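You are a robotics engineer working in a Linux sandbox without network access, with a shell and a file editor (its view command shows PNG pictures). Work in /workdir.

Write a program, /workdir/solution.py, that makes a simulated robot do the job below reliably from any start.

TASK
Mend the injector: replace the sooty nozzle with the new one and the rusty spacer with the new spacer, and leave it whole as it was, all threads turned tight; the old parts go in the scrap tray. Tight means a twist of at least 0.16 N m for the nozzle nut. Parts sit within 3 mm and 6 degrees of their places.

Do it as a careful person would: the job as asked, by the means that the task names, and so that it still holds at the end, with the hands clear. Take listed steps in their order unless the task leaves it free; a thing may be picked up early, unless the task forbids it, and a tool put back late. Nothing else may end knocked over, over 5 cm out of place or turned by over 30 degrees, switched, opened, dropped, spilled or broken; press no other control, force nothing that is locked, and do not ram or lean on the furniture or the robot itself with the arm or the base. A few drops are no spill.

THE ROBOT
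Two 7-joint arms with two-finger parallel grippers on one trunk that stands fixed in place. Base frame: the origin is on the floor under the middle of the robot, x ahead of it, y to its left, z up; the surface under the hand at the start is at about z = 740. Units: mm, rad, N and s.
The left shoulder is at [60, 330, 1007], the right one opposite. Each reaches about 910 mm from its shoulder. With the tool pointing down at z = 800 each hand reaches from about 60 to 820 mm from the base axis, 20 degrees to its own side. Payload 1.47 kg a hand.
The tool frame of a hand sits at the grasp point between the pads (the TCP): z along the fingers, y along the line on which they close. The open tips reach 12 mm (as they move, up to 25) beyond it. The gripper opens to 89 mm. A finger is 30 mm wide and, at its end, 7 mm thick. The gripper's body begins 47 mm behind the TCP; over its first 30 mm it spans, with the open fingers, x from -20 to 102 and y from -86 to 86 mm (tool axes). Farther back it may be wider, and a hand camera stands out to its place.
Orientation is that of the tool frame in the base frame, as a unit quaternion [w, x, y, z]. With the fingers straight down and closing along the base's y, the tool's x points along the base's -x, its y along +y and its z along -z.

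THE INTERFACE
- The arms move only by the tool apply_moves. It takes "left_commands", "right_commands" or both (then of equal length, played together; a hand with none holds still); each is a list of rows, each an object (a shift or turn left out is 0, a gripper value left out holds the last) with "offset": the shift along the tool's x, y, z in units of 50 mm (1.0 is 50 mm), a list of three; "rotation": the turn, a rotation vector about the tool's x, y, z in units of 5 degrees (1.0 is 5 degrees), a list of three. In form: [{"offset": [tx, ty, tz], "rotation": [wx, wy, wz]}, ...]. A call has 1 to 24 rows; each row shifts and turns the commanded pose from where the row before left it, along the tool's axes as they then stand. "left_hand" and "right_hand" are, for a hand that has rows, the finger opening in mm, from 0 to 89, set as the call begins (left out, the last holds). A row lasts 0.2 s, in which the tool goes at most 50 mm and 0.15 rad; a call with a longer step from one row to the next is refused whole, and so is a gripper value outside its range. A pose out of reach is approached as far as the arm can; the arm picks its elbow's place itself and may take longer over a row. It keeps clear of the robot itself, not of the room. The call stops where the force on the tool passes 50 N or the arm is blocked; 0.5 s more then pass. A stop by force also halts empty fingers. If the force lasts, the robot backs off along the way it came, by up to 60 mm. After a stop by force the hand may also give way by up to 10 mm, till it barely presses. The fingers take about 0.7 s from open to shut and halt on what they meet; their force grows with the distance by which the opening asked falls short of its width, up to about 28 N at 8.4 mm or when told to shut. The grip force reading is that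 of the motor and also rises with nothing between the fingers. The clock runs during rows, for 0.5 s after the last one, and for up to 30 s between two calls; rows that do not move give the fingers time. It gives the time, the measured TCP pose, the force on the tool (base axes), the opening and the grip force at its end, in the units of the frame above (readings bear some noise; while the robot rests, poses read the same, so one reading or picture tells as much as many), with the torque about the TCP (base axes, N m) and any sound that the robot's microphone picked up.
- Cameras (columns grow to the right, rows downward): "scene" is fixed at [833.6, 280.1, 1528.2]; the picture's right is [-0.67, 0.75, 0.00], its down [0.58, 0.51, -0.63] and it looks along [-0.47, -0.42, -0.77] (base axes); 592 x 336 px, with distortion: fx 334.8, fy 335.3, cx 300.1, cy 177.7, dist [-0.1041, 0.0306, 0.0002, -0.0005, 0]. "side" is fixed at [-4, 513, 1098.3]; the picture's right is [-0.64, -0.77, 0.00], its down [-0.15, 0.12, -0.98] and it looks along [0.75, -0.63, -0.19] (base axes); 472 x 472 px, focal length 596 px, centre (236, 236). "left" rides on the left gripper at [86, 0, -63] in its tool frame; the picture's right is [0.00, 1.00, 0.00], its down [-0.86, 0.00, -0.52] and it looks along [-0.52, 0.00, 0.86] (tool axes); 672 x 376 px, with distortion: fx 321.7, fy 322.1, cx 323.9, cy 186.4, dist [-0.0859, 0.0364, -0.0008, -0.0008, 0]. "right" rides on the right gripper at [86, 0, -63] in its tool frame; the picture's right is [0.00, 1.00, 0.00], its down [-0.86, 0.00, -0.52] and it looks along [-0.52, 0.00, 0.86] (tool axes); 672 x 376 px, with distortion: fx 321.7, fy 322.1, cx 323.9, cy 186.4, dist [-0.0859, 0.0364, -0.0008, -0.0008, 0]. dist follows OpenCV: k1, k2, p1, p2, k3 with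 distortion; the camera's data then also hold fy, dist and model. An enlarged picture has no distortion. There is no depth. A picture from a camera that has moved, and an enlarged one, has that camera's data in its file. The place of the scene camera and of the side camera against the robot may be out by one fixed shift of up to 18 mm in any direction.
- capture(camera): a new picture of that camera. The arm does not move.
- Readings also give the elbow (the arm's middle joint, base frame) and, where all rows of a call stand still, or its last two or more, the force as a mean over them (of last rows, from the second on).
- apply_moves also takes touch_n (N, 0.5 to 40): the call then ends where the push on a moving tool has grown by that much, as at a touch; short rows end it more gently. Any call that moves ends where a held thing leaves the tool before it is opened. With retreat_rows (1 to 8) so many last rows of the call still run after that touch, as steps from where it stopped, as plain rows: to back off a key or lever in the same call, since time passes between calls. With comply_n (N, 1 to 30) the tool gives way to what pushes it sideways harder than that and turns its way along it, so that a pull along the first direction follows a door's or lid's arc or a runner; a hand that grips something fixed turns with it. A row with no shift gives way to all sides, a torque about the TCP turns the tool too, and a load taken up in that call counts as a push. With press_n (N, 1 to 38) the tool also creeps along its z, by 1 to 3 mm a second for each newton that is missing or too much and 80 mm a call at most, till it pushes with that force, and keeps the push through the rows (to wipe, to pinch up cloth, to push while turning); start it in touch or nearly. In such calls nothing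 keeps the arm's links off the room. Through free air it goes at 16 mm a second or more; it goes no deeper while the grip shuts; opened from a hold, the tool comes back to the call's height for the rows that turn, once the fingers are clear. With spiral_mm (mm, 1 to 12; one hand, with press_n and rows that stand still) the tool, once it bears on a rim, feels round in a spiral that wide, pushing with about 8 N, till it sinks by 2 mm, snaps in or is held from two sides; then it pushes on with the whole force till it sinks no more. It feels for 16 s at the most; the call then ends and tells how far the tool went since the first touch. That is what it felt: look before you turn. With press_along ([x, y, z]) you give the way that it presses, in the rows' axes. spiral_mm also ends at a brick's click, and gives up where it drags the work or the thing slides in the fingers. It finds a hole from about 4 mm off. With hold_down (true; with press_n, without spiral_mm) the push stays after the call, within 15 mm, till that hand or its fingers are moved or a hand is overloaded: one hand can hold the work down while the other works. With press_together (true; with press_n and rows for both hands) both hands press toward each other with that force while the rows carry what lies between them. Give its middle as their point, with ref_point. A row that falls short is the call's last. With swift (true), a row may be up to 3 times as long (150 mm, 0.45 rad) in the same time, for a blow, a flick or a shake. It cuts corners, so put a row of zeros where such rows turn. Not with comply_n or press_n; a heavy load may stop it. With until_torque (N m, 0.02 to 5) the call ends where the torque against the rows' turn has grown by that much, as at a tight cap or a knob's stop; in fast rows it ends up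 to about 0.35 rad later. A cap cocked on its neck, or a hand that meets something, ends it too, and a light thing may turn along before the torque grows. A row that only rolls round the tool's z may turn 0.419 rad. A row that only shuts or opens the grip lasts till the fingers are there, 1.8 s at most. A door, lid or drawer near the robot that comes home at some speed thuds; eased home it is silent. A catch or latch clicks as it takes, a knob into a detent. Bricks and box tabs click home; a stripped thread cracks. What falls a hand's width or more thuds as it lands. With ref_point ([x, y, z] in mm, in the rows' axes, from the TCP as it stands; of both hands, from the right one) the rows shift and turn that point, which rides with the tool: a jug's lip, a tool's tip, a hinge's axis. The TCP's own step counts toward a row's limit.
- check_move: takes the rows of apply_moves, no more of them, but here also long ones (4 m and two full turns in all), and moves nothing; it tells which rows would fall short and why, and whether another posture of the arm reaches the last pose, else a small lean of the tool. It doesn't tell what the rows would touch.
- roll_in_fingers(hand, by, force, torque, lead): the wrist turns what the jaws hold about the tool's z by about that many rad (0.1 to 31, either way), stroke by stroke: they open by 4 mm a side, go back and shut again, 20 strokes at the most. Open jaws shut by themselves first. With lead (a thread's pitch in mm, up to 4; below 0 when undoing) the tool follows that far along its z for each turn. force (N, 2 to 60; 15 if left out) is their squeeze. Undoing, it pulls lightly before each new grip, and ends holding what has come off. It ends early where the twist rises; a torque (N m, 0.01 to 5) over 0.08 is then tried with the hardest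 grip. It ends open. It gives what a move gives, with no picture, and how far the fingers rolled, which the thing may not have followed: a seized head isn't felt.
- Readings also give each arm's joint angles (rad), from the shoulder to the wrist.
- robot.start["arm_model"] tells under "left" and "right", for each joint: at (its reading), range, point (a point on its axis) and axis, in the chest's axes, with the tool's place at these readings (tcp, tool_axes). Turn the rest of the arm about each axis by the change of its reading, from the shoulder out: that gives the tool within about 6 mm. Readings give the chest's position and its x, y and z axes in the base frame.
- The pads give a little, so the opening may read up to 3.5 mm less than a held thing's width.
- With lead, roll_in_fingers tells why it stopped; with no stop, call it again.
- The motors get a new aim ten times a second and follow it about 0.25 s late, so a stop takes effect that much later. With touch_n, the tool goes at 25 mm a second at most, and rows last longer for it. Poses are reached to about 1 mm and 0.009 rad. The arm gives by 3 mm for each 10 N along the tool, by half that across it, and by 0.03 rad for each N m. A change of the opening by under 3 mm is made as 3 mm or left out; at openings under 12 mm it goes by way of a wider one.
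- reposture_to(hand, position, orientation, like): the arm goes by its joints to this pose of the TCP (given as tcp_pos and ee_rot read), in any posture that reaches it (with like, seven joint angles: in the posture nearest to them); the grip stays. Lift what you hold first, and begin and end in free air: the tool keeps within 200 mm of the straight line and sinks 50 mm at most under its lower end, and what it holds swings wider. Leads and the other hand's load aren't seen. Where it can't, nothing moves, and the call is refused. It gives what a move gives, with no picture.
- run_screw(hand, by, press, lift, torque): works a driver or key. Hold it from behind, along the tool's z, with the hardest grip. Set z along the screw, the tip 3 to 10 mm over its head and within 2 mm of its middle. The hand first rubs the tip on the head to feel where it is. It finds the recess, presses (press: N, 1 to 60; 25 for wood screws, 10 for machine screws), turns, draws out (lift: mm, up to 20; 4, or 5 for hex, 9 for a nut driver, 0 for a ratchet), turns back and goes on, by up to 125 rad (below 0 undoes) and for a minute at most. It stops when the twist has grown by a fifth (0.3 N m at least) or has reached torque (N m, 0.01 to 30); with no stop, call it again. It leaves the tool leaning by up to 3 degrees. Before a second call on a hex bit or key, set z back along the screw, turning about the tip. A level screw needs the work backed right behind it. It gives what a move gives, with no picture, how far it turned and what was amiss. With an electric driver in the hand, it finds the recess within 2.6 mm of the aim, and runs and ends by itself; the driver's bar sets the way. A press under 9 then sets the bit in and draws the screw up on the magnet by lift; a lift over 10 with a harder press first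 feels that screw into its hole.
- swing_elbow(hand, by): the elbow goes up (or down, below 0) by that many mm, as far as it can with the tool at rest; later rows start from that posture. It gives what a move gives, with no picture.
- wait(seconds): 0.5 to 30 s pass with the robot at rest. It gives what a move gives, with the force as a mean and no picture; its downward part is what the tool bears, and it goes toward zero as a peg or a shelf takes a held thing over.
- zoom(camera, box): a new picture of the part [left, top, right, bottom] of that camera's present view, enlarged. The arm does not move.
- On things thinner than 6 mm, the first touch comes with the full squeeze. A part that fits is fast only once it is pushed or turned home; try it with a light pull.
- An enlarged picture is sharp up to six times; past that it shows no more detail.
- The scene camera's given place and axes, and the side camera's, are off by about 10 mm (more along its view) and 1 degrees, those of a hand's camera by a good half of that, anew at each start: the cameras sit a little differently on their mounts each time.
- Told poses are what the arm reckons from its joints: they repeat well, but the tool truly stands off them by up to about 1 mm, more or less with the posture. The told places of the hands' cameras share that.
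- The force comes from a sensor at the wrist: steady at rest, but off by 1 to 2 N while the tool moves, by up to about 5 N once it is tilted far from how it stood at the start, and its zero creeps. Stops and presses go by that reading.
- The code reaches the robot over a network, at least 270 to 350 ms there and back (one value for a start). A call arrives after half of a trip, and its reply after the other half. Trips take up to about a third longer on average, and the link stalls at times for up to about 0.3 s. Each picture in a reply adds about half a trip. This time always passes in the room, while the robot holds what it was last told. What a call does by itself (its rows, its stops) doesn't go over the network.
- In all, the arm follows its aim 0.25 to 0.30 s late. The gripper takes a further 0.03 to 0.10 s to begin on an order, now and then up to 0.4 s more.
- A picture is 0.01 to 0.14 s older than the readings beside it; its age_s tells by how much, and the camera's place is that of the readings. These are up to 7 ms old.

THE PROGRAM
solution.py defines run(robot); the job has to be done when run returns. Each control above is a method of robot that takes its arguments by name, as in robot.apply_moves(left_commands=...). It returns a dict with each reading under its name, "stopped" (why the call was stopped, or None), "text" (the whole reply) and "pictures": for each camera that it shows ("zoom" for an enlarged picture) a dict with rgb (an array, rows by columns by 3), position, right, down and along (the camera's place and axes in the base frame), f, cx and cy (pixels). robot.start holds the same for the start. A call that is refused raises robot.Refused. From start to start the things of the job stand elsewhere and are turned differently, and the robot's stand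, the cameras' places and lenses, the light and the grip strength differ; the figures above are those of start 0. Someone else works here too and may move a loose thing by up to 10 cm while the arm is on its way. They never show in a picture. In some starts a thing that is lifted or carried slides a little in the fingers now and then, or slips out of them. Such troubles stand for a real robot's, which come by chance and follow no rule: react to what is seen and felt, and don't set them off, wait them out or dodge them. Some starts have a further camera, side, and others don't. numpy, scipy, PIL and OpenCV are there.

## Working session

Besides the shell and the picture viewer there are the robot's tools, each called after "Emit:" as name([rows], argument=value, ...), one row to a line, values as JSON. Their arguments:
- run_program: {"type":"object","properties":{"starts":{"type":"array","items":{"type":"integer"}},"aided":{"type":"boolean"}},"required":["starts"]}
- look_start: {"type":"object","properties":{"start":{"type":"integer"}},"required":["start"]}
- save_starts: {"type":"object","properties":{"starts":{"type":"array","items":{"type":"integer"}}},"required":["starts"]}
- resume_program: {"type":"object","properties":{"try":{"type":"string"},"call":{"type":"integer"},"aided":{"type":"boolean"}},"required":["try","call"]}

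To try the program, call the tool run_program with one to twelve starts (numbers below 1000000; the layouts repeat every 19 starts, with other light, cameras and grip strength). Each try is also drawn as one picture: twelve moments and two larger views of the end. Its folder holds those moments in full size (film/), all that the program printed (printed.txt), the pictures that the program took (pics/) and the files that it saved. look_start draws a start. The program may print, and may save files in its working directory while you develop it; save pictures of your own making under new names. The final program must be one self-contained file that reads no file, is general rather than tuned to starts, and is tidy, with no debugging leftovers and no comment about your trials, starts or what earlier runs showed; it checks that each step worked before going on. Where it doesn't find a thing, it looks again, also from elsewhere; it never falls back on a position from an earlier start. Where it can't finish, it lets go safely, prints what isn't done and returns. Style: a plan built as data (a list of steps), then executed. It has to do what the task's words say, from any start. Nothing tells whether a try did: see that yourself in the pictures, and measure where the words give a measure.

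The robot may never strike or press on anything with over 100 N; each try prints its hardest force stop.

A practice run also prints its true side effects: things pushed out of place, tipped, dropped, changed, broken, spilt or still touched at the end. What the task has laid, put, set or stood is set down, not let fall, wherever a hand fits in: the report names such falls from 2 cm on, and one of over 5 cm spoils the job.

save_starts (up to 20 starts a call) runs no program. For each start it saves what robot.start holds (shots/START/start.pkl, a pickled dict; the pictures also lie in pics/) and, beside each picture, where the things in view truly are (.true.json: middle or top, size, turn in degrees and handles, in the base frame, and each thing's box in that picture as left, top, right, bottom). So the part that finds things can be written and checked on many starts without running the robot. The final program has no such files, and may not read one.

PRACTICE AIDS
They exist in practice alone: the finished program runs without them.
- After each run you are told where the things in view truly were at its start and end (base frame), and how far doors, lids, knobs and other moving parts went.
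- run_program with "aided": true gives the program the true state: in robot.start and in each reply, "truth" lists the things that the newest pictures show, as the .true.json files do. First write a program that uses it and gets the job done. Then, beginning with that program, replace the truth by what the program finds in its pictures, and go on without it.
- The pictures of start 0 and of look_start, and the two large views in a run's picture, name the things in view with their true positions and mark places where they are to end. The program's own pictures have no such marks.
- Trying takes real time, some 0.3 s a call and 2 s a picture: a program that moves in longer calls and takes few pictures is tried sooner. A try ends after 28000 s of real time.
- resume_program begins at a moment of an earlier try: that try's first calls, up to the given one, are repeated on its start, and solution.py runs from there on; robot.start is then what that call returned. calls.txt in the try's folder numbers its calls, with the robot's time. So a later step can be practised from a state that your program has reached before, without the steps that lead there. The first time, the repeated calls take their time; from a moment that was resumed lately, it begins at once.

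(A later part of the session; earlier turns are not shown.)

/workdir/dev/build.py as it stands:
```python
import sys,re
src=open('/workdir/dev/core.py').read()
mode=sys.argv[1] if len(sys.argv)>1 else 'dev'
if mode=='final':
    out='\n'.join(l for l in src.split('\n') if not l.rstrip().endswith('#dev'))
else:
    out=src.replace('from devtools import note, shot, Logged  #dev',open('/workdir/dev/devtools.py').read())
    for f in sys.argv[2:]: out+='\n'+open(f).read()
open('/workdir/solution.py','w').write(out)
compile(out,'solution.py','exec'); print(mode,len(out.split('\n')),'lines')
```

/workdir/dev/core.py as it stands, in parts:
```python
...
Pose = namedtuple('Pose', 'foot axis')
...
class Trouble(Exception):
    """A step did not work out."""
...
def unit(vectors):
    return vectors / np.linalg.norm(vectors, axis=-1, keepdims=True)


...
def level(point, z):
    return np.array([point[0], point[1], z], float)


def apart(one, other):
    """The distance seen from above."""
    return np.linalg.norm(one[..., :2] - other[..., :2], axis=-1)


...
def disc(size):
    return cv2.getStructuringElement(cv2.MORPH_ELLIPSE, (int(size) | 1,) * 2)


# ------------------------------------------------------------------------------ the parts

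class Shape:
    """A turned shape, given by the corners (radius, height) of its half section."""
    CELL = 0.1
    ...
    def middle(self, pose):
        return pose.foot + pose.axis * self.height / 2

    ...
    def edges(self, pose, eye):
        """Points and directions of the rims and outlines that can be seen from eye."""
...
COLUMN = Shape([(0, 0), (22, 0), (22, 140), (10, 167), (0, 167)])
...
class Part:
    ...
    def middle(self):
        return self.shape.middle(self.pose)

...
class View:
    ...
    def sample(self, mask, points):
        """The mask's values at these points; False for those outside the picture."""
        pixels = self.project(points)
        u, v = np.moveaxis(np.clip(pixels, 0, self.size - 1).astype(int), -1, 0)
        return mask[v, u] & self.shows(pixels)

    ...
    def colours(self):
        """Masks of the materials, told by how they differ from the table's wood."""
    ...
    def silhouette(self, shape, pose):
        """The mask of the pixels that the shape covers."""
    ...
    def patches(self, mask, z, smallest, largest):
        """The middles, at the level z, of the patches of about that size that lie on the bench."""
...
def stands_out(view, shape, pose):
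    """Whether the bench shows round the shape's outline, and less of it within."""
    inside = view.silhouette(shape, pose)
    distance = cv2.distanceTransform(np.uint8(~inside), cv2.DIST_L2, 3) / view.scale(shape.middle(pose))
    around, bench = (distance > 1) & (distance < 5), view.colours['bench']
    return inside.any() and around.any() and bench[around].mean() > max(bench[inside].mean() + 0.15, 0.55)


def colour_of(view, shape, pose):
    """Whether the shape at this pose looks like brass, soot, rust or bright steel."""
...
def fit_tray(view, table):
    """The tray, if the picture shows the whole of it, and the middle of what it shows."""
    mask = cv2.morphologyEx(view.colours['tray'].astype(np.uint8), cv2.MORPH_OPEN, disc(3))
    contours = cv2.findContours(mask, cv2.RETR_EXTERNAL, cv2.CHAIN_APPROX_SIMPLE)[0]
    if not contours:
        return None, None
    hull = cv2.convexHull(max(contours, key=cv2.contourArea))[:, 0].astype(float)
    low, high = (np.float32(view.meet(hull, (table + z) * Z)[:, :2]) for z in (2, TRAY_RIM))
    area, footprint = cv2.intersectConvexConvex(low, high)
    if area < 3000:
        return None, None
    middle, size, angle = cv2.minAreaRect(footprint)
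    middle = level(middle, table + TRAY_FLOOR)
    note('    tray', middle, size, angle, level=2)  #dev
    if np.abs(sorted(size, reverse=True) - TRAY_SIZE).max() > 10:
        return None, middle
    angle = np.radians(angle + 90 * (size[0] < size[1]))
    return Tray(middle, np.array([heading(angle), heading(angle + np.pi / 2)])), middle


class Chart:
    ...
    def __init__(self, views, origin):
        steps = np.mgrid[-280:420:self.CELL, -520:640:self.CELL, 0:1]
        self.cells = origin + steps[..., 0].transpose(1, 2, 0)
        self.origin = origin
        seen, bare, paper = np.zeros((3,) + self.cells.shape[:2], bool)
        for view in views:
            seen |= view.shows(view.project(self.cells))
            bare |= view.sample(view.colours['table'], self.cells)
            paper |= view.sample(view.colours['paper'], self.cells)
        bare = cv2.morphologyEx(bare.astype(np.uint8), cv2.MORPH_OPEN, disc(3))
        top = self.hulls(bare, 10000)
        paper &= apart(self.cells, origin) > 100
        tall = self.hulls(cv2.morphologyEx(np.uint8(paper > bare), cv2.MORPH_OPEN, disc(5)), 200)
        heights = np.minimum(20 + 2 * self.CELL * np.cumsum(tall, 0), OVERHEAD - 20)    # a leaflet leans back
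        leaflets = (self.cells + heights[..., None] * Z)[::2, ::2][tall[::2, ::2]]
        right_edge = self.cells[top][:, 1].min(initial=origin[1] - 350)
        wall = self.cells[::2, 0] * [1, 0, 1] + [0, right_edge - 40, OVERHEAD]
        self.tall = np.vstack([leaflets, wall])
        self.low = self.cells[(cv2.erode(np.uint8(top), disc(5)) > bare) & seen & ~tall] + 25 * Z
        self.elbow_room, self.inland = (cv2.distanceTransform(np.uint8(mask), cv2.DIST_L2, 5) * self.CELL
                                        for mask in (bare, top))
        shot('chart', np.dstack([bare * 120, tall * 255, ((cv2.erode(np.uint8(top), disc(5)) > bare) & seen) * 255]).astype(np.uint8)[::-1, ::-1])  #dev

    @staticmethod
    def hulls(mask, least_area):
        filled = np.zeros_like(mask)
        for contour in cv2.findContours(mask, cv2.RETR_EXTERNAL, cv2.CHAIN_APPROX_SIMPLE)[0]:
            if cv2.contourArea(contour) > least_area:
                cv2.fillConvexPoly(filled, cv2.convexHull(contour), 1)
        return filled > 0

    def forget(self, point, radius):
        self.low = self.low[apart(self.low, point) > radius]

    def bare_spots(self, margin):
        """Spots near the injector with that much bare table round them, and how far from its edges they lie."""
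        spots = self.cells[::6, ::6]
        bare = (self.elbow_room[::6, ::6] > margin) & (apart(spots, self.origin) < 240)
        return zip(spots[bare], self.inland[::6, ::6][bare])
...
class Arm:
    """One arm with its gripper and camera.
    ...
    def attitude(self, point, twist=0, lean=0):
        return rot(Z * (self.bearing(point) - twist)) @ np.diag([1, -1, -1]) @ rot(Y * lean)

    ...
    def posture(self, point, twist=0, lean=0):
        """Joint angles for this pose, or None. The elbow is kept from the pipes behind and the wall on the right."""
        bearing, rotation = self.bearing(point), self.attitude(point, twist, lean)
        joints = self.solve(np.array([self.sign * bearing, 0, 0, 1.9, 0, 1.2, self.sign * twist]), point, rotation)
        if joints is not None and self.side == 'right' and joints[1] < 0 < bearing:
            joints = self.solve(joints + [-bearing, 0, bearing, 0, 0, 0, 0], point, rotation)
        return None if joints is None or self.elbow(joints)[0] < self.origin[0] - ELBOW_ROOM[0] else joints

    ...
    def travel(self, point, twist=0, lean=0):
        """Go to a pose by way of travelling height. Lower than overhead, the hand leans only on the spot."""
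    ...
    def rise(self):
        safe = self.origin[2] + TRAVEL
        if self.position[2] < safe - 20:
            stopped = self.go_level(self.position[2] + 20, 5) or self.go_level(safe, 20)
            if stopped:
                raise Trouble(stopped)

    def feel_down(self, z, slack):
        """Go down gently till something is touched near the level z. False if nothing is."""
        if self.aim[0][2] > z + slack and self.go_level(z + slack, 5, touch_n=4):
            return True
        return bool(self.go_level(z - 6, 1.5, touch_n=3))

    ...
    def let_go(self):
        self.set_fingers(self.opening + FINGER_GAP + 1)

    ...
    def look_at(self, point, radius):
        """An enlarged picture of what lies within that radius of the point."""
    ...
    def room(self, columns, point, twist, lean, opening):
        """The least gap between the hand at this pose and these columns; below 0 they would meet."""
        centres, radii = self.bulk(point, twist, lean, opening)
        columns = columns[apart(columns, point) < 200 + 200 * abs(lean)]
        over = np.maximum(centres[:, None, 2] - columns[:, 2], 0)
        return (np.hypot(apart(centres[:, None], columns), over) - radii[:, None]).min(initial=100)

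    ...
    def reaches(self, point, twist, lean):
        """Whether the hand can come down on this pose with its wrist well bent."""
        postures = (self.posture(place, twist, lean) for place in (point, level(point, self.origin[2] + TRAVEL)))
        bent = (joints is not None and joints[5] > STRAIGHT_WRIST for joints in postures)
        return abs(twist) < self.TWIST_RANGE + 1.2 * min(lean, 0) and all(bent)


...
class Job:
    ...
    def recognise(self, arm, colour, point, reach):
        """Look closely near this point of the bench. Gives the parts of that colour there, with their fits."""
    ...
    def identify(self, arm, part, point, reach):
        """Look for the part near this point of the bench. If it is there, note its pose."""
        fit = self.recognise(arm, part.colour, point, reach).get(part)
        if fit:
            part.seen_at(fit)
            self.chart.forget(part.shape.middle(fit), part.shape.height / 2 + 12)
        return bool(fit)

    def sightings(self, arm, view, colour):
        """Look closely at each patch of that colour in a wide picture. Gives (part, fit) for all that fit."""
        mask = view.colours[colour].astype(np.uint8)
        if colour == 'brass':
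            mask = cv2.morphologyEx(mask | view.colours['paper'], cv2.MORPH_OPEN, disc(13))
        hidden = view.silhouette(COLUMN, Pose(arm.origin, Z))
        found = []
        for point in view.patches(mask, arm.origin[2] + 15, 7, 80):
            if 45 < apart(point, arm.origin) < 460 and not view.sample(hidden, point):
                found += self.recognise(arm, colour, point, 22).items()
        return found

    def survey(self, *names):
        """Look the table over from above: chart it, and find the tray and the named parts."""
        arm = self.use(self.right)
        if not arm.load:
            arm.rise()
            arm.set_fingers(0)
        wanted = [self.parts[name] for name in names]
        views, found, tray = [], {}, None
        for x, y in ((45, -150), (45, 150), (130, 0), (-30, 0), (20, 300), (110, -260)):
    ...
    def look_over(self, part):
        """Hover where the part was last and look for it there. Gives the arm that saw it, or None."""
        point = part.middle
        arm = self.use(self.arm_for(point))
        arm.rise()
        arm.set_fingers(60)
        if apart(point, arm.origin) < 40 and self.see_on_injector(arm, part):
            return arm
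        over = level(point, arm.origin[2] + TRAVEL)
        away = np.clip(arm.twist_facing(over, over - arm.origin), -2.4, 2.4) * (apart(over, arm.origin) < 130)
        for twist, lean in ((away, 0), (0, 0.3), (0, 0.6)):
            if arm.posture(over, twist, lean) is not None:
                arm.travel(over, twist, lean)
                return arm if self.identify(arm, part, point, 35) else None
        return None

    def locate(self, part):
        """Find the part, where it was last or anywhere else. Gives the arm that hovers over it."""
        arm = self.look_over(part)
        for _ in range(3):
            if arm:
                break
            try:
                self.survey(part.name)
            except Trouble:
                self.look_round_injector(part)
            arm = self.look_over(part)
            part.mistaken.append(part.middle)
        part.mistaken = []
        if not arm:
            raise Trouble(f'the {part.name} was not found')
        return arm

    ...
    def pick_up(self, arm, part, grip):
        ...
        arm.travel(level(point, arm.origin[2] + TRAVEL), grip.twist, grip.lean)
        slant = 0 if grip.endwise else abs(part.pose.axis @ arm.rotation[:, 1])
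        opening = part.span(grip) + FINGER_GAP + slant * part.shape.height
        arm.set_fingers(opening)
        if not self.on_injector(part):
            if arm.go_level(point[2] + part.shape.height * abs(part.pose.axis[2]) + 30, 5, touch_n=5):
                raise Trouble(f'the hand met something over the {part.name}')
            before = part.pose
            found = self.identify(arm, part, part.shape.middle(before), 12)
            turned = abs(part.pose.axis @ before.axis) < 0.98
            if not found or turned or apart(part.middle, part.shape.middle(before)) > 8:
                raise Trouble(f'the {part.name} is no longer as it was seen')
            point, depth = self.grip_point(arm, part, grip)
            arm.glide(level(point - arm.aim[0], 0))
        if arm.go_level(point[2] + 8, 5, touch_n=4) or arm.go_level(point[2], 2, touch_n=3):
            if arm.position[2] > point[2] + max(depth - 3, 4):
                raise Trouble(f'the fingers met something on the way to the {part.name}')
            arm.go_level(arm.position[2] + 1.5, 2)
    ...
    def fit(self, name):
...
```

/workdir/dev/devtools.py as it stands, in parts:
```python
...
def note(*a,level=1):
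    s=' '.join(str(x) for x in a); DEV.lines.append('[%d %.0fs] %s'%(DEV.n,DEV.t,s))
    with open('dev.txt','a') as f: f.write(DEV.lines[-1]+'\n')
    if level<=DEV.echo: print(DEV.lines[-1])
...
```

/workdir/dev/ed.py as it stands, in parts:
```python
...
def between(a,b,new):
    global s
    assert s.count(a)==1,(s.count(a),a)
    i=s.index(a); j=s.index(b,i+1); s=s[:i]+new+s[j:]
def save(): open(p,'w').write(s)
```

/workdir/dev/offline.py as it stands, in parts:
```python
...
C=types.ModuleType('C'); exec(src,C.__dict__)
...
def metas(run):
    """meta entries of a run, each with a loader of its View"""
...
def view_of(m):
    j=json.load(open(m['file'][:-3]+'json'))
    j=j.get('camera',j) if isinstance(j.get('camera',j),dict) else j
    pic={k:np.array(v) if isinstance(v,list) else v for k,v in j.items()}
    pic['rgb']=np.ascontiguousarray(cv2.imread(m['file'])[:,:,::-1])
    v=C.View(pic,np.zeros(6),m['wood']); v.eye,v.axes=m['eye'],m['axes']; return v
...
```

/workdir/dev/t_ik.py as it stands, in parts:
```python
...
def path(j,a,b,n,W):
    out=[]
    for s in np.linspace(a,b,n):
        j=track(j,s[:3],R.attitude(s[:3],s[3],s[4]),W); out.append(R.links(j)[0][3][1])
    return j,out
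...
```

View /workdir/view/a.png

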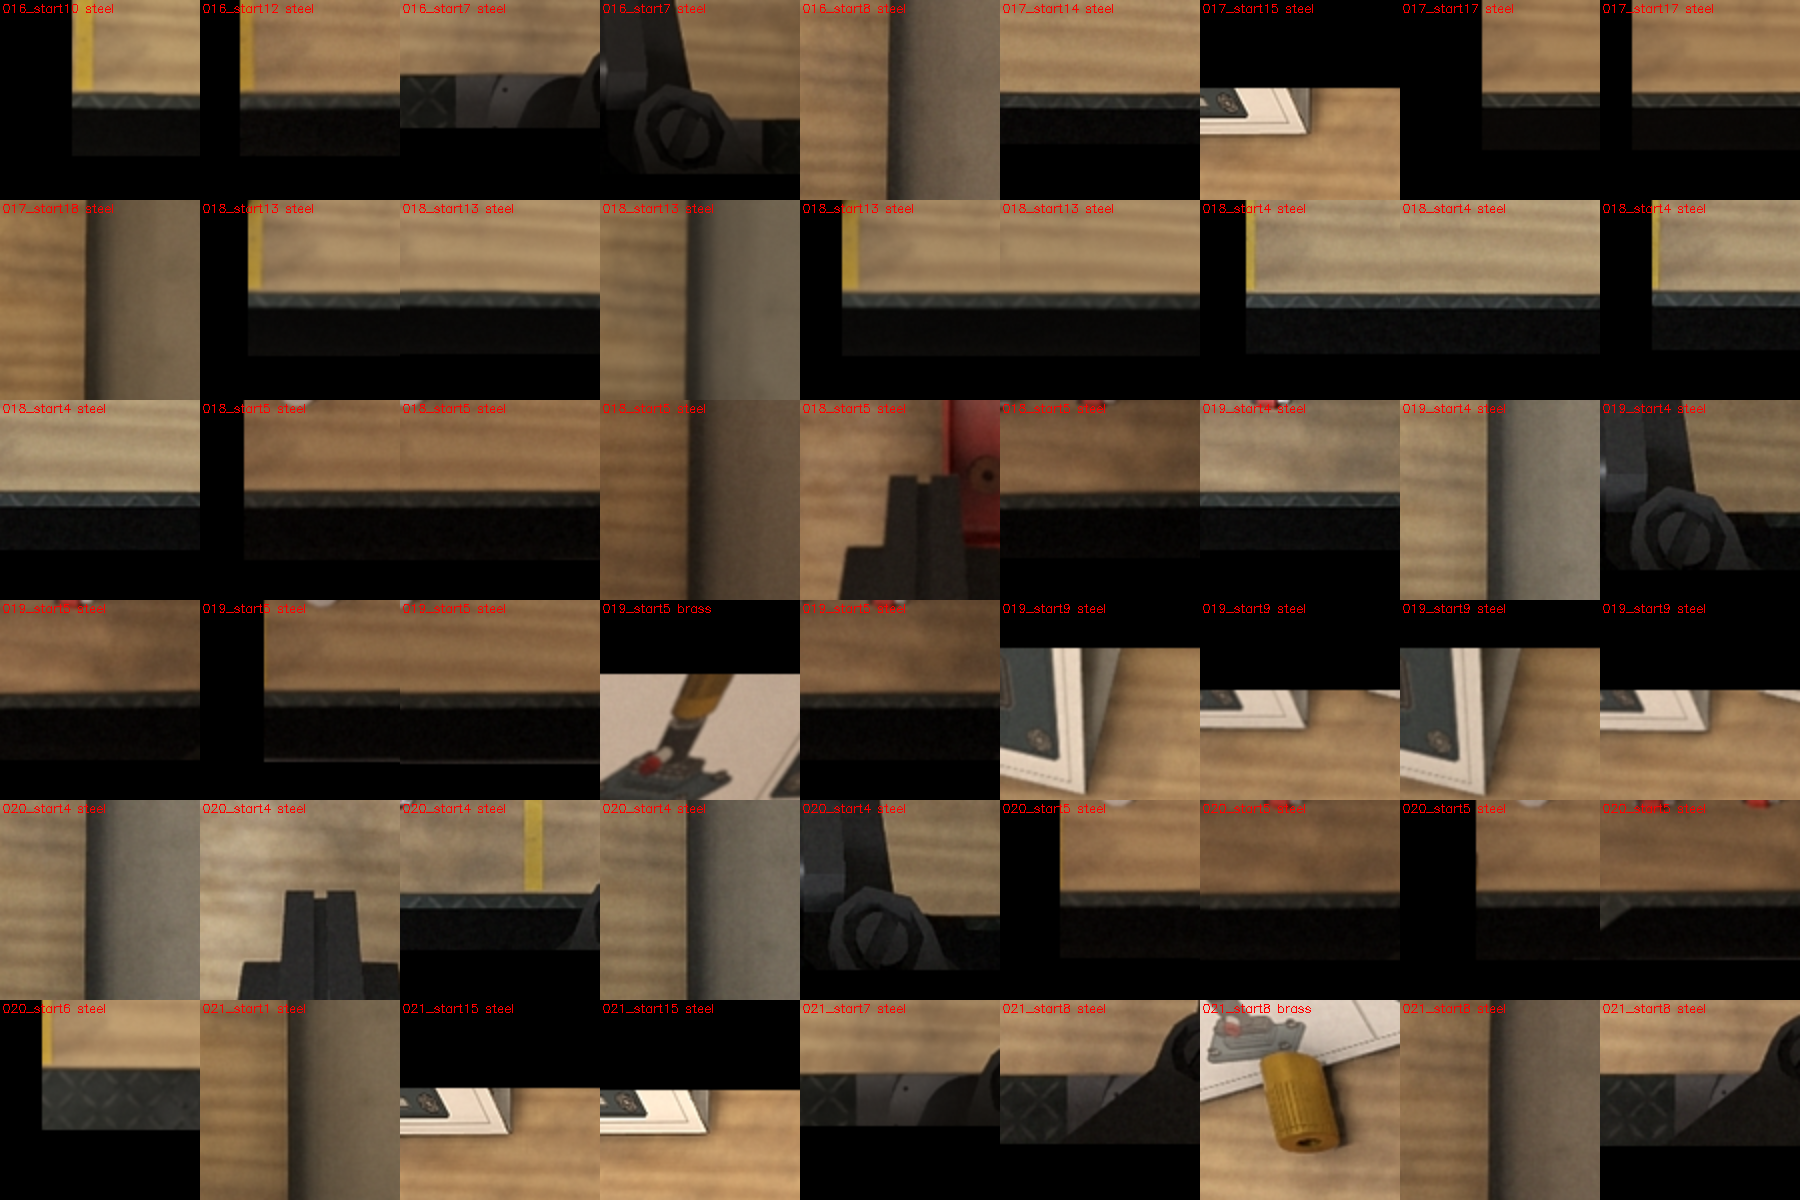

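```bash
cd /workdir && n=$(grep -n "set down nut" runs/021_start0/dev.txt | head -1 | cut -d: -f1); sed -n "$((n-14)),$((n+16))p" runs/021_start0/dev.txt | sed -e 's/  */ /g' | cut -c1-230; echo; n=$(grep -n "TEST DROP rusty" runs/021_start9/dev.txt | head -1 | cut -d: -f1); sed -n "$n,$((n+135))p" runs/021_start9/dev.txt | grep -v "repos\|colour\|apply {} \|tray \[" | sed -e 's/  */ /g' | cut -c1-200
```

```text
[107 183s] l apply {'touch_n': 4} [476.2, -28.9, 883.6] F [-0.3, -0.4, 0.5] o 48.9 elb 235.2 []
[108 184s] l apply {'touch_n': 4} [476.1, -28.9, 864.2] F [-0.2, -0.4, 0.3] o 48.9 elb 231.1 []
[109 260s] l roll_ {'by': -31, 'lead': -1.5, 'force': 40} [475.9, -30.1, 868.7] F [-0.3, -0.5, -0.1] o 52.4 elb 169.0 ['fingers rolled: -15.9', 'strokes: 7']
[110 321s] l roll_ {'by': -31, 'lead': -1.5, 'force': 40} [475.0, -28.4, 876.5] F [-0.2, -0.6, -1.9] o 33.5 elb 175.1 ['fingers rolled: -12.566', 'strokes: 5', 'stopped: it has come off its thread and is still held']
[111 324s] l apply {'touch_n': 10} [475.5, -28.5, 897.5] F [-0.3, -0.4, -2.0] o 33.5 elb 179.2 []
[112 324s] fit in hand 0.53 [476.78 -28.63 878.58] [ 0.01 -0.01 1. ] 
[112 324s] in hand: moved [0.05 0.86 0.51] axis [-0.01 -0.01 -1. ] score 0.53
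[112 324s] spot [555.19 99.8 740.4 ] 0.0 -0.0
[112 324s] carry nut [555.21 100.66 783.45] 0.0 -0.0 [224, 224, 224, 195, 159, 123, 87, 73, 63, 63, 63, 63]
[113 358s] l apply {'touch_n': 10} [474.9, -28.6, 965.7] F [-0.2, -0.5, -2.2] o 33.5 elb 182.1 []
[114 364s] l apply {'touch_n': 10} [502.9, 14.7, 906.9] F [-0.5, -0.7, -1.9] o 33.5 elb 192.0 []
[115 371s] l apply {'touch_n': 10} [531.3, 61.9, 804.6] F [-0.3, -0.8, -2.3] o 33.5 elb 186.1 []
[116 376s] l apply {'touch_n': 10} [555.2, 99.5, 804.4] F [-0.6, -0.4, -0.3] o 33.5 elb 214.9 []
[117 377s] l apply {'touch_n': 4} [555.5, 100.2, 805.3] F [-0.9, -0.5, 0.0] o 33.5 elb 216.2 ["stopped in row 2 (left hand): the force on the tool changed by as much as was asked; the commanded pose now lies on the row's line, as 
[117 377s] set down nut expected [555.21 100.66 783.45] got [555.5 100.2 805.3] True
[118 380s] l wait {'seconds': 2} [555.6, 100.2, 805.3] F [-0.5, -0.2, -0.5] o 33.5 elb 216.2 []
[119 381s] l apply {} [555.2, 100.0, 825.7] F [-0.3, -0.5, -2.6] o 33.5 elb 222.1 []
[120 384s] l apply {} [555.0, 100.1, 1001.7] F [-0.3, -0.6, -2.3] o 33.5 elb 259.0 []
[121 384s] fit in hand 0.57 [555.5 100.09 961.54] [0.02 0. 1. ] 
[121 384s] in hand: moved [-0.55 -0.89 22.85] axis [ 0.02 -0.01 -1. ] score 0.57
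[121 384s] spot [531.19 171.8 740.4 ] 0.0 0.0
[121 384s] carry nut [529.3 172.36 804.4 ] 0.0 0.0 [262, 226, 190, 154]
[122 386s] l apply {'touch_n': 10} [555.0, 100.0, 1001.6] F [-0.3, -0.6, -2.2] o 33.5 elb 259.0 []
[123 392s] l apply {'touch_n': 10} [528.2, 172.2, 886.9] F [-0.2, -0.3, -2.1] o 33.5 elb 277.8 []
[124 396s] l apply {'touch_n': 4} [528.4, 171.6, 813.9] F [-0.4, -0.5, -1.8] o 33.5 elb 250.0 []
[125 399s] l apply {'touch_n': 3} [528.0, 171.4, 805.4] F [-0.1, -0.5, -2.1] o 33.5 elb 247.1 ["stopped in row 8 (left hand): the force on the tool changed by as much as was asked; the commanded pose now lies on the row's line, as
[125 399s] set down nut expected [529.3 172.36 804.4 ] got [528. 171.4 805.4] True
[126 400s] l apply {'left_hand': 48.5} [528.3, 171.2, 805.9] F [0.2, -0.5, -0.1] o 48.3 elb 247.1 []
[127 402s] l apply {} [528.2, 171.2, 826.0] F [-0.4, -0.6, -0.3] o 48.3 elb 255.0 []
[128 404s] l apply {} [528.1, 170.9, 1000.7] F [-0.4, -0.5, -0.5] o 48.3 elb 300.2 []
[129 406s] l apply {'left_hand': 60} [528.6, 171.6, 1001.4] F [-0.1, -0.7, -0.3] o 59.7 elb 300.2 []

[203 536s] TEST DROP rusty spacer [ -1. -139. 49.]
[204 538s] r apply {'right_hand': np.float64(32.0)} [372.7, -186.1, 815.5] F [-0.6, -0.1, -0.3] o 32.3 elb -302.1 []
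[205 540s] r wait {'seconds': 2} [372.8, -185.9, 815.6] F [-0.8, -0.1, -0.4] o 32.3 elb -302.1 []
[210 548s] r apply {'right_hand': 60} [423.9, -245.0, 1001.8] F [-0.7, -0.1, -0.3] o 59.5 elb -319.2 []
[212 550s] fit rusty spacer 0.64 [ 379.89 -176.49 745.65] [0. 0. 1.] TRUE [381.0, -176.0, 746.0] 0
[212 550s] grip rusty spacer [ 379.89 -176.49 767.2 ] [0.4 0. 0. 0. ] room -0
[214 554s] r apply {'right_hand': np.float64(38.02328988258201)} [380.3, -176.5, 1001.3] F [-0.8, -0.1, -0.2] o 37.7 elb -309.1 []
[215 560s] r apply {'touch_n': 5} [379.4, -176.4, 884.6] F [-0.6, -0.2, -0.2] o 37.7 elb -307.0 []
[216 564s] r apply {'touch_n': 5} [379.7, -175.9, 810.1] F [-0.7, -0.3, -0.1] o 37.7 elb -306.0 []
[217 564s] fit rusty spacer 0.57 [ 380.33 -176.82 745.65] [0. 0. 1.] TRUE [381.0, -176.0, 746.0] 0
[219 568s] r apply {'touch_n': 4} [380.3, -177.1, 777.0] F [-0.7, 0.0, -0.3] o 37.7 elb -307.9 []
[220 570s] r apply {'touch_n': 3} [380.4, -176.9, 768.7] F [-0.8, -0.2, -0.2] o 37.7 elb -308.8 []
[221 576s] r apply {'right_hand': 0} [380.3, -177.0, 769.0] F [-0.7, -0.8, 0.8] o 26.9 elb -308.8 []
[222 577s] r apply {'right_hand': np.float64(38.02328988258201)} [380.3, -177.0, 769.0] F [-0.8, -0.1, 0.0] o 38.1 elb -308.8 []
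[223 580s] r wait {'seconds': 2} [380.3, -177.0, 769.0] F [-0.7, -0.2, -0.2] o 38.1 elb -308.8 []
[228 588s] r apply {'right_hand': 60} [423.6, -242.6, 1001.0] F [-0.6, 0.0, -0.2] o 59.8 elb -316.1 []
[230 590s] fit rusty spacer 0.65 [ 380.21 -175.7 745.65] [0. 0. 1.] TRUE [381.0, -175.0, 746.0] 0
[230 590s] grip rusty spacer [ 380.21 -175.7 767.2 ] [-2.6 0. 0. 0. ] room 0
[232 596s] r apply {'right_hand': np.float64(38.00107097108378)} [380.1, -175.7, 1001.6] F [-0.6, -0.5, -0.3] o 38.4 elb -316.9 []
[233 602s] r apply {'touch_n': 5} [380.3, -175.7, 883.7] F [-0.5, -0.1, -0.2] o 38.1 elb -314.0 []
[234 606s] r apply {'touch_n': 5} [380.8, -175.8, 810.6] F [-0.8, -0.4, -0.3] o 38.1 elb -307.9 []
[235 606s] fit rusty spacer 0.58 [ 380.36 -176.5 745.65] [0. 0. 1.] TRUE [381.0, -175.0, 746.0] 0
[237 610s] r apply {'touch_n': 4} [380.5, -176.9, 776.5] F [-0.6, -0.3, -0.2] o 38.1 elb -307.1 []
[238 612s] r apply {'touch_n': 3} [380.5, -176.4, 768.8] F [-0.5, -0.3, -0.1] o 38.1 elb -307.2 []
[239 618s] r apply {'right_hand': 0} [380.4, -176.5, 768.9] F [-0.4, -0.6, 0.4] o 26.5 elb -307.2 []
[240 619s] r apply {'right_hand': np.float64(38.00107097108378)} [380.4, -176.5, 768.8] F [-0.7, -0.3, -0.1] o 37.7 elb -307.2 []
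[241 622s] r wait {'seconds': 2} [380.4, -176.5, 768.9] F [-0.5, -0.3, 0.0] o 37.7 elb -307.2 []
[246 633s] r apply {'right_hand': 60} [426.3, -239.6, 1001.0] F [-0.8, -0.2, -0.2] o 59.5 elb -318.0 []
[248 635s] fit rusty spacer 0.64 [ 380.55 -175.09 745.65] [0. 0. 1.] TRUE [381.0, -175.0, 746.0] 0
[248 635s] grip rusty spacer [ 380.55 -175.09 767.2 ] [1. 0. 0. 0.] room -2
[250 640s] r apply {'right_hand': np.float64(38.0)} [380.6, -175.4, 1001.9] F [-0.5, -0.5, -0.4] o 37.7 elb -308.2 []
[251 645s] r apply {'touch_n': 5} [380.4, -175.0, 884.1] F [-0.5, -0.5, -0.3] o 37.7 elb -305.0 []
[252 649s] r apply {'touch_n': 5} [380.1, -175.4, 810.0] F [-0.7, -0.2, -0.2] o 37.7 elb -304.8 []
[253 649s] fit rusty spacer 0.49 [ 380.98 -175.67 745.65] [0. 0. 1.] TRUE [381.0, -175.0, 746.0] 0
[255 653s] r apply {'touch_n': 4} [380.6, -175.9, 793.8] F [-0.5, -0.8, 0.8] o 37.7 elb -307.0 ["stopped in row 5 (right hand): the force on the tool changed by as much as was asked; the commanded pos
[256 656s] r wait {'seconds': 2} [380.7, -175.8, 793.9] F [-0.7, -0.5, 0.2] o 37.7 elb -307.1 []
[261 665s] r apply {'right_hand': 60} [419.2, -240.1, 1001.8] F [-0.6, -0.4, -0.4] o 59.5 elb -321.1 []
[263 666s] fit rusty spacer 0.65 [ 380.62 -175.16 745.65] [0. 0. 1.] TRUE [381.0, -175.0, 746.0] 0
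[263 666s] grip rusty spacer [ 386.78 -180.27 767.2 ] [-2. 0. -8. 0.] room 0
[265 672s] r apply {'right_hand': np.float64(38.0)} [386.1, -180.1, 1001.5] F [-0.5, -0.2, -0.3] o 37.7 elb -316.1 []
[266 678s] r apply {'touch_n': 5} [386.7, -180.3, 883.9] F [-0.7, -0.2, -0.3] o 37.7 elb -313.0 []
[267 682s] r apply {'touch_n': 5} [386.8, -180.2, 810.5] F [-0.6, -0.2, -0.3] o 37.7 elb -309.0 []
[268 682s] fit rusty spacer 0.63 [ 381.13 -175.83 745.65] [0. 0. 1.] TRUE [381.0, -175.0, 746.0] 0
[270 685s] r apply {'touch_n': 4} [387.7, -180.6, 794.0] F [-0.8, -0.6, 0.6] o 37.7 elb -308.2 ["stopped in row 6 (right hand): the force on the tool changed by as much as was asked; the commanded pos
[271 688s] r wait {'seconds': 2} [387.8, -180.5, 794.0] F [-0.6, -0.4, 0.2] o 37.7 elb -308.2 []
[276 698s] r apply {'right_hand': 60} [419.5, -239.2, 1001.4] F [-0.4, -0.3, -0.3] o 59.5 elb -316.9 []
[278 700s] fit rusty spacer 0.63 [ 380.67 -175.01 745.65] [0. 0. 1.] TRUE [381.0, -175.0, 746.0] 0
[278 700s] grip rusty spacer [ 381.64 -167.07 767.2 ] [-1. 0. 8. 0.] room 1
[280 705s] r apply {'right_hand': np.float64(38.015980618878984)} [381.5, -167.5, 1001.6] F [-0.7, -0.2, -0.4] o 37.7 elb -312.9 []
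[281 710s] r apply {'touch_n': 5} [381.6, -167.3, 884.2] F [-0.5, -0.3, -0.3] o 37.7 elb -310.1 []
[282 714s] r apply {'touch_n': 5} [381.7, -167.2, 810.2] F [-0.6, -0.3, -0.4] o 37.7 elb -305.9 []
[283 714s] fit rusty spacer 0.62 [ 380.68 -175.71 745.65] [0. 0. 1.] TRUE [381.0, -175.0, 746.0] 0
[285 718s] r apply {'touch_n': 4} [381.6, -168.1, 776.7] F [-0.4, 0.1, -0.3] o 37.7 elb -305.9 []
[286 720s] r apply {'touch_n': 3} [381.7, -167.3, 769.1] F [-0.4, -0.1, -0.6] o 37.7 elb -307.0 []
[287 722s] r apply {'right_hand': 0} [381.7, -167.3, 769.1] F [-0.4, -0.3, -0.5] o 23.1 elb -307.0 []
[287 722s] carry rusty spacer [ 376.34 -244.03 773.1 ] 0.3746819985778549 0.0 [79, 79, 79, 61, 49]
[288 725s] r apply {'touch_n': 10} [381.3, -168.0, 821.0] F [-0.6, -0.2, -0.9] o 23.1 elb -306.9 []
[289 731s] r apply {'touch_n': 10} [377.6, -231.0, 790.8] F [-0.6, -0.1, -0.8] o 23.1 elb -310.1 []
[290 733s] r apply {'touch_n': 10} [376.0, -244.7, 790.3] F [-0.5, 0.0, -0.8] o 23.1 elb -310.1 []
[291 734s] r apply {'touch_n': 4} [376.3, -244.3, 784.2] F [-0.7, -0.1, -1.0] o 23.1 elb -311.1 []
[292 737s] r apply {'touch_n': 3} [376.1, -244.0, 773.0] F [-0.6, -0.2, -0.2] o 23.1 elb -314.0 ["stopped in row 9 (right hand): the force on the tool changed by as much as was asked; the commanded po
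[292 737s] set down rusty spacer expected [ 376.34 -244.03 773.1 ] got [ 376.1 -244. 773. ] True
[293 738s] r apply {'right_hand': 38.1} [376.1, -244.0, 773.0] F [-0.7, -0.2, -0.6] o 38.4 elb -314.0 []
[298 746s] r apply {'right_hand': 60} [419.3, -241.9, 1001.6] F [-0.6, -0.2, -0.5] o 59.5 elb -319.0 []
[300 748s] fit rusty spacer 0.64 [ 369.03 -243.1 749.65] [0. 0. 1.] TRUE [370.0, -243.0, 750.0] 0
[300 748s] STEP the new spacer fitted
[301 750s] r apply {'right_hand': 60} [367.3, -242.9, 1001.9] F [-0.6, -0.4, -0.5] o 59.5 elb -323.9 []
[304 754s] fit new spacer 0.72 [532.74 26.61 745.65] [0. 0. 1.] TRUE [534.0, 27.0, 746.0] 0
[304 754s] fit new nozzle 0.26 [534.63 27.54 766.7 ] [0. 0. 1.] TRUE [286.0, -85.0, 767.0] 0
[304 754s] grip new spacer [532.74 26.61 767.2 ] [0. 0. 0. 0.] room 23
[306 759s] r apply {'right_hand': np.float64(38.030088375200535)} [532.9, 26.0, 1001.5] F [-0.6, -0.4, -0.4] o 37.7 elb -232.1 []
[307 765s] r apply {'touch_n': 5} [533.0, 26.4, 884.3] F [-0.5, -0.2, -0.6] o 37.7 elb -222.0 []
[308 769s] r apply {'touch_n': 5} [532.8, 26.3, 810.3] F [-0.5, -0.3, -0.6] o 37.7 elb -210.1 []
[309 769s] fit new spacer 0.62 [533.28 26.55 745.65] [0. 0. 1.] TRUE [534.0, 27.0, 746.0] 0
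[309 769s] fit new nozzle 0.16 [537.7 31.01 766.7 ] [0. 0. 1.] TRUE [286.0, -85.0, 767.0] 0
[311 773s] r apply {'touch_n': 4} [533.4, 26.3, 777.6] F [-0.6, -0.2, -0.3] o 37.7 elb -203.0 []
[312 775s] r apply {'touch_n': 3} [533.3, 26.0, 768.7] F [-0.5, -0.4, -0.4] o 37.7 elb -200.8 []
[313 777s] r apply {'right_hand': 0} [533.5, 26.1, 769.1] F [-0.5, -0.2, -0.4] o 23.1 elb -200.8 []
[313 777s] carry new spacer [374.45 -30.98 739.7 ] 0 0 [49, 49, 49, 68, 104, 140, 164]
[314 778s] r apply {'touch_n': 10} [533.5, 26.4, 791.3] F [-0.6, -0.2, -0.9] o 23.1 elb -205.8 []
[315 785s] r apply {'touch_n': 10} [442.0, -6.6, 840.4] F [-0.4, -0.3, -0.9] o 23.1 elb -251.1 []
[316 790s] r apply {'touch_n': 10} [374.0, -30.5, 906.2] F [-0.5, -0.3, -0.9] o 23.1 elb -302.0 []
[317 790s] fit in hand 0.66 [373.91 -32.1 881.83] [0.02 0.01 1. ] 
[317 790s] in hand: moved [-1.49 1.17 0.91] axis [ 0.02 0. -1. ] score 0.66
[317 790s] align [ -0.98 0.6 -13.62] [ 0. -0. 0.]
[318 793s] r apply {'touch_n': 5} [374.1, -30.6, 892.7] F [-0.4, -0.2, -0.9] o 23.1 elb -298.0 []
[319 793s] fit in hand 0.64 [373.91 -32.19 868.6 ] [0.02 0.01 1. ] 
[319 793s] in hand: moved [-1.7 -0. 1.25] axis [ 0.02 0. -1. ] score 0.64
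[319 793s] align [ 0.07 -0.03 -0.27] [ 0. -0. 0.]
[320 795s] r apply {'touch_n': 5} [374.1, -30.6, 892.9] F [-0.5, -0.1, -0.8] o 23.1 elb -298.1 []
[321 800s] r apply {'touch_n': 3} [373.6, -30.6, 863.9] F [-0.3, 0.1, -0.1] o 23.1 elb -289.0 ["stopped in row 22 (right hand): the force on the tool changed by as much as was asked; the commanded pos
```

```bash
cd /workdir && cat > /tmp/e2.py <<'E'
import sys; sys.path.insert(0,'dev'); from ed import *
rep('''    return cv2.getStructuringElement(cv2.MORPH_ELLIPSE, (int(size) | 1,) * 2)
''','''    return cv2.getStructuringElement(cv2.MORPH_ELLIPSE, (int(size) | 1,) * 2)


def opened(mask, size):
    """The mask without what is thinner than that."""
    return cv2.morphologyEx(np.uint8(mask), cv2.MORPH_OPEN, disc(size))
''')
rep("cv2.morphologyEx(view.colours['tray'].astype(np.uint8), cv2.MORPH_OPEN, disc(3))","opened(view.colours['tray'], 3)")
rep("cv2.morphologyEx(bare.astype(np.uint8), cv2.MORPH_OPEN, disc(3))","opened(bare, 3)")
rep("cv2.morphologyEx(np.uint8(paper > bare), cv2.MORPH_OPEN, disc(5))","opened(paper > bare, 5)")
between('    def sightings(','    def survey(','''    def sightings(self, arm, view, colour):
        """Look closely at each patch of that colour in a wide picture. Gives (part, fit) for all that fit."""
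        tinted, paper = view.colours[colour], view.colours['paper']
        if colour == 'brass':       # it gleams like paper, and the line on the table is as yellow
            whole, dull = opened(tinted | paper, 13), opened(tinted > paper, 13)
        else:
            whole, dull = tinted, opened(tinted > paper, 5)
        free, at_leaflet = (view.patches(mask, arm.origin[2] + 15, 7, 80) for mask in (whole, dull))
        points = free + [point for point in at_leaflet
                         if apart(point, arm.origin) > 100 and all(apart(point, other) > 25 for other in free)]
        hidden = view.silhouette(COLUMN, Pose(arm.origin, Z))
        found = []
        for point in points:
            if 45 < apart(point, arm.origin) < 460 and not view.sample(hidden, point):
                found += self.recognise(arm, colour, point, 22).items()
        return found

''')
between('''        for twist, lean in ((away, 0), (0, 0.3), (0, 0.6)):''','    def locate(','''        twists = away + np.array([0, 0.9, 1.8]) * (1 if away < -0.7 else -1)
        attitudes = [(twist, lean) for lean in (0, 0.3, 0.6) for twist in twists
                     if arm.posture(over, twist, lean) is not None]
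        for twist, lean in attitudes[:3]:
            arm.travel(over, twist, lean)
            if self.identify(arm, part, point, 35):
                return arm
        return None

''')
rep('''"""Hover where the part was last and look for it there. Gives the arm that saw it, or None."""''',
    '''"""Look for the part where it was last, from several sides. Gives the arm that saw it, or None."""''')
rep('''        arm = self.look_over(part)
        for _ in range(3):''','''        arm, part.mistaken = self.look_over(part), []
        for _ in range(3):''')
rep('''            part.mistaken.append(part.middle)
        part.mistaken = []
''','''            part.mistaken.append(part.middle)
''')
rep('''            found = self.identify(arm, part, part.shape.middle(before), 12)
''','''            found = self.identify(arm, part, part.middle, 12) or self.still_there(arm, part)
''')
rep('''    def sightings(self''','''    @staticmethod
    def still_there(arm, part):
        """A check by colour alone: from some sides a shiny part mirrors the table and shows no edges."""
        view = arm.look_at(part.middle, 50)
        note('   still there?', stands_out(view, part.shape, part.pose))  #dev
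        return stands_out(view, part.shape, part.pose) and colour_of(view, part.shape, part.pose) == part.colour

    def sightings(self''')
save()
E
python /tmp/e2.py && cd dev && cat > t_still.py <<'E'
from offline import *
ms=metas('021_start7'); true=C.Pose(np.array([559.5,73.5,752]),C.unit(np.array([0.09,1,0])))
for m in ms:
    if m['n'] in (326,346) and 'nozzle' in m['tag']:
        v=view_of(m)
        for dx in (0,3,6,9,12,20):
            p=C.Pose(true.foot+[dx,0,0],true.axis); q=C.Pose(true.foot-[dx,0,0],true.axis)
            print(m['n'],dx,C.stands_out(v,C.NOZZLE,p),C.stands_out(v,C.NOZZLE,q),C.colour_of(v,C.NOZZLE,p))
E
python t_still.py
```

```text
326 0 True True steel
326 3 True True steel
326 6 True True steel
326 9 False False steel
326 12 False False steel
326 20 False False steel
346 0 True True steel
346 3 True True steel
346 6 True True steel
346 9 False False steel
346 12 False False steel
346 20 False False steel
```

```bash
cd /workdir && cat > dev/x_leaf.py <<'E'

# dev only: lay the nut and the new nozzle at the foot of the leaflet and forget them, to practise the search
_rng=np.random.default_rng(); _carry=Arm.carry; _done=set(); _J={}
_init=Job.__init__
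def _i(self,robot): _init(self,robot); _J['job']=self
Job.__init__=_i
def _c(self,columns,point,twist,lean):
    part=self.load; job=_J['job']
    if part.name in ('nut','new nozzle') and part.name not in _done:
        _done.add(part.name)
        foot=job.chart.tall[job.chart.tall[:,2]<self.origin[2]+40]
        foot=foot[(apart(foot,self.origin)<300)&(apart(foot,self.shoulder)<800)]
        for _ in range(60 if len(foot) else 0):
            spot=foot[_rng.integers(len(foot))]; spot=level(spot,self.origin[2])-X*_rng.uniform(30,45)
            tw=_rng.uniform(-0.7,0.7); p=spot+25*Z-18*self.attitude(spot,tw,0.96)[:,2]
            if self.reaches(p,tw,0.96) and self.room(columns,p,tw,0.96,self.opening+14)>3:
                was=part.pose
                _carry(self,columns,p,tw,0.96); self.feel_down(p[2],10)
                print('TEST LAID',part.name,'at',(part.middle-self.origin).round()); note('TEST LAID',part.name,(part.middle-self.origin).round())
                self.let_go(); self.rise(); part.pose=was
                raise Trouble(f'the {part.name} slipped out of the fingers (test)')
    return _carry(self,columns,point,twist,lean)
Arm.carry=_c
E
cp dev/core.py dev/core_v20.py; python dev/build.py dev dev/x_leaf.py
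```

```text
dev 1578 lines
```

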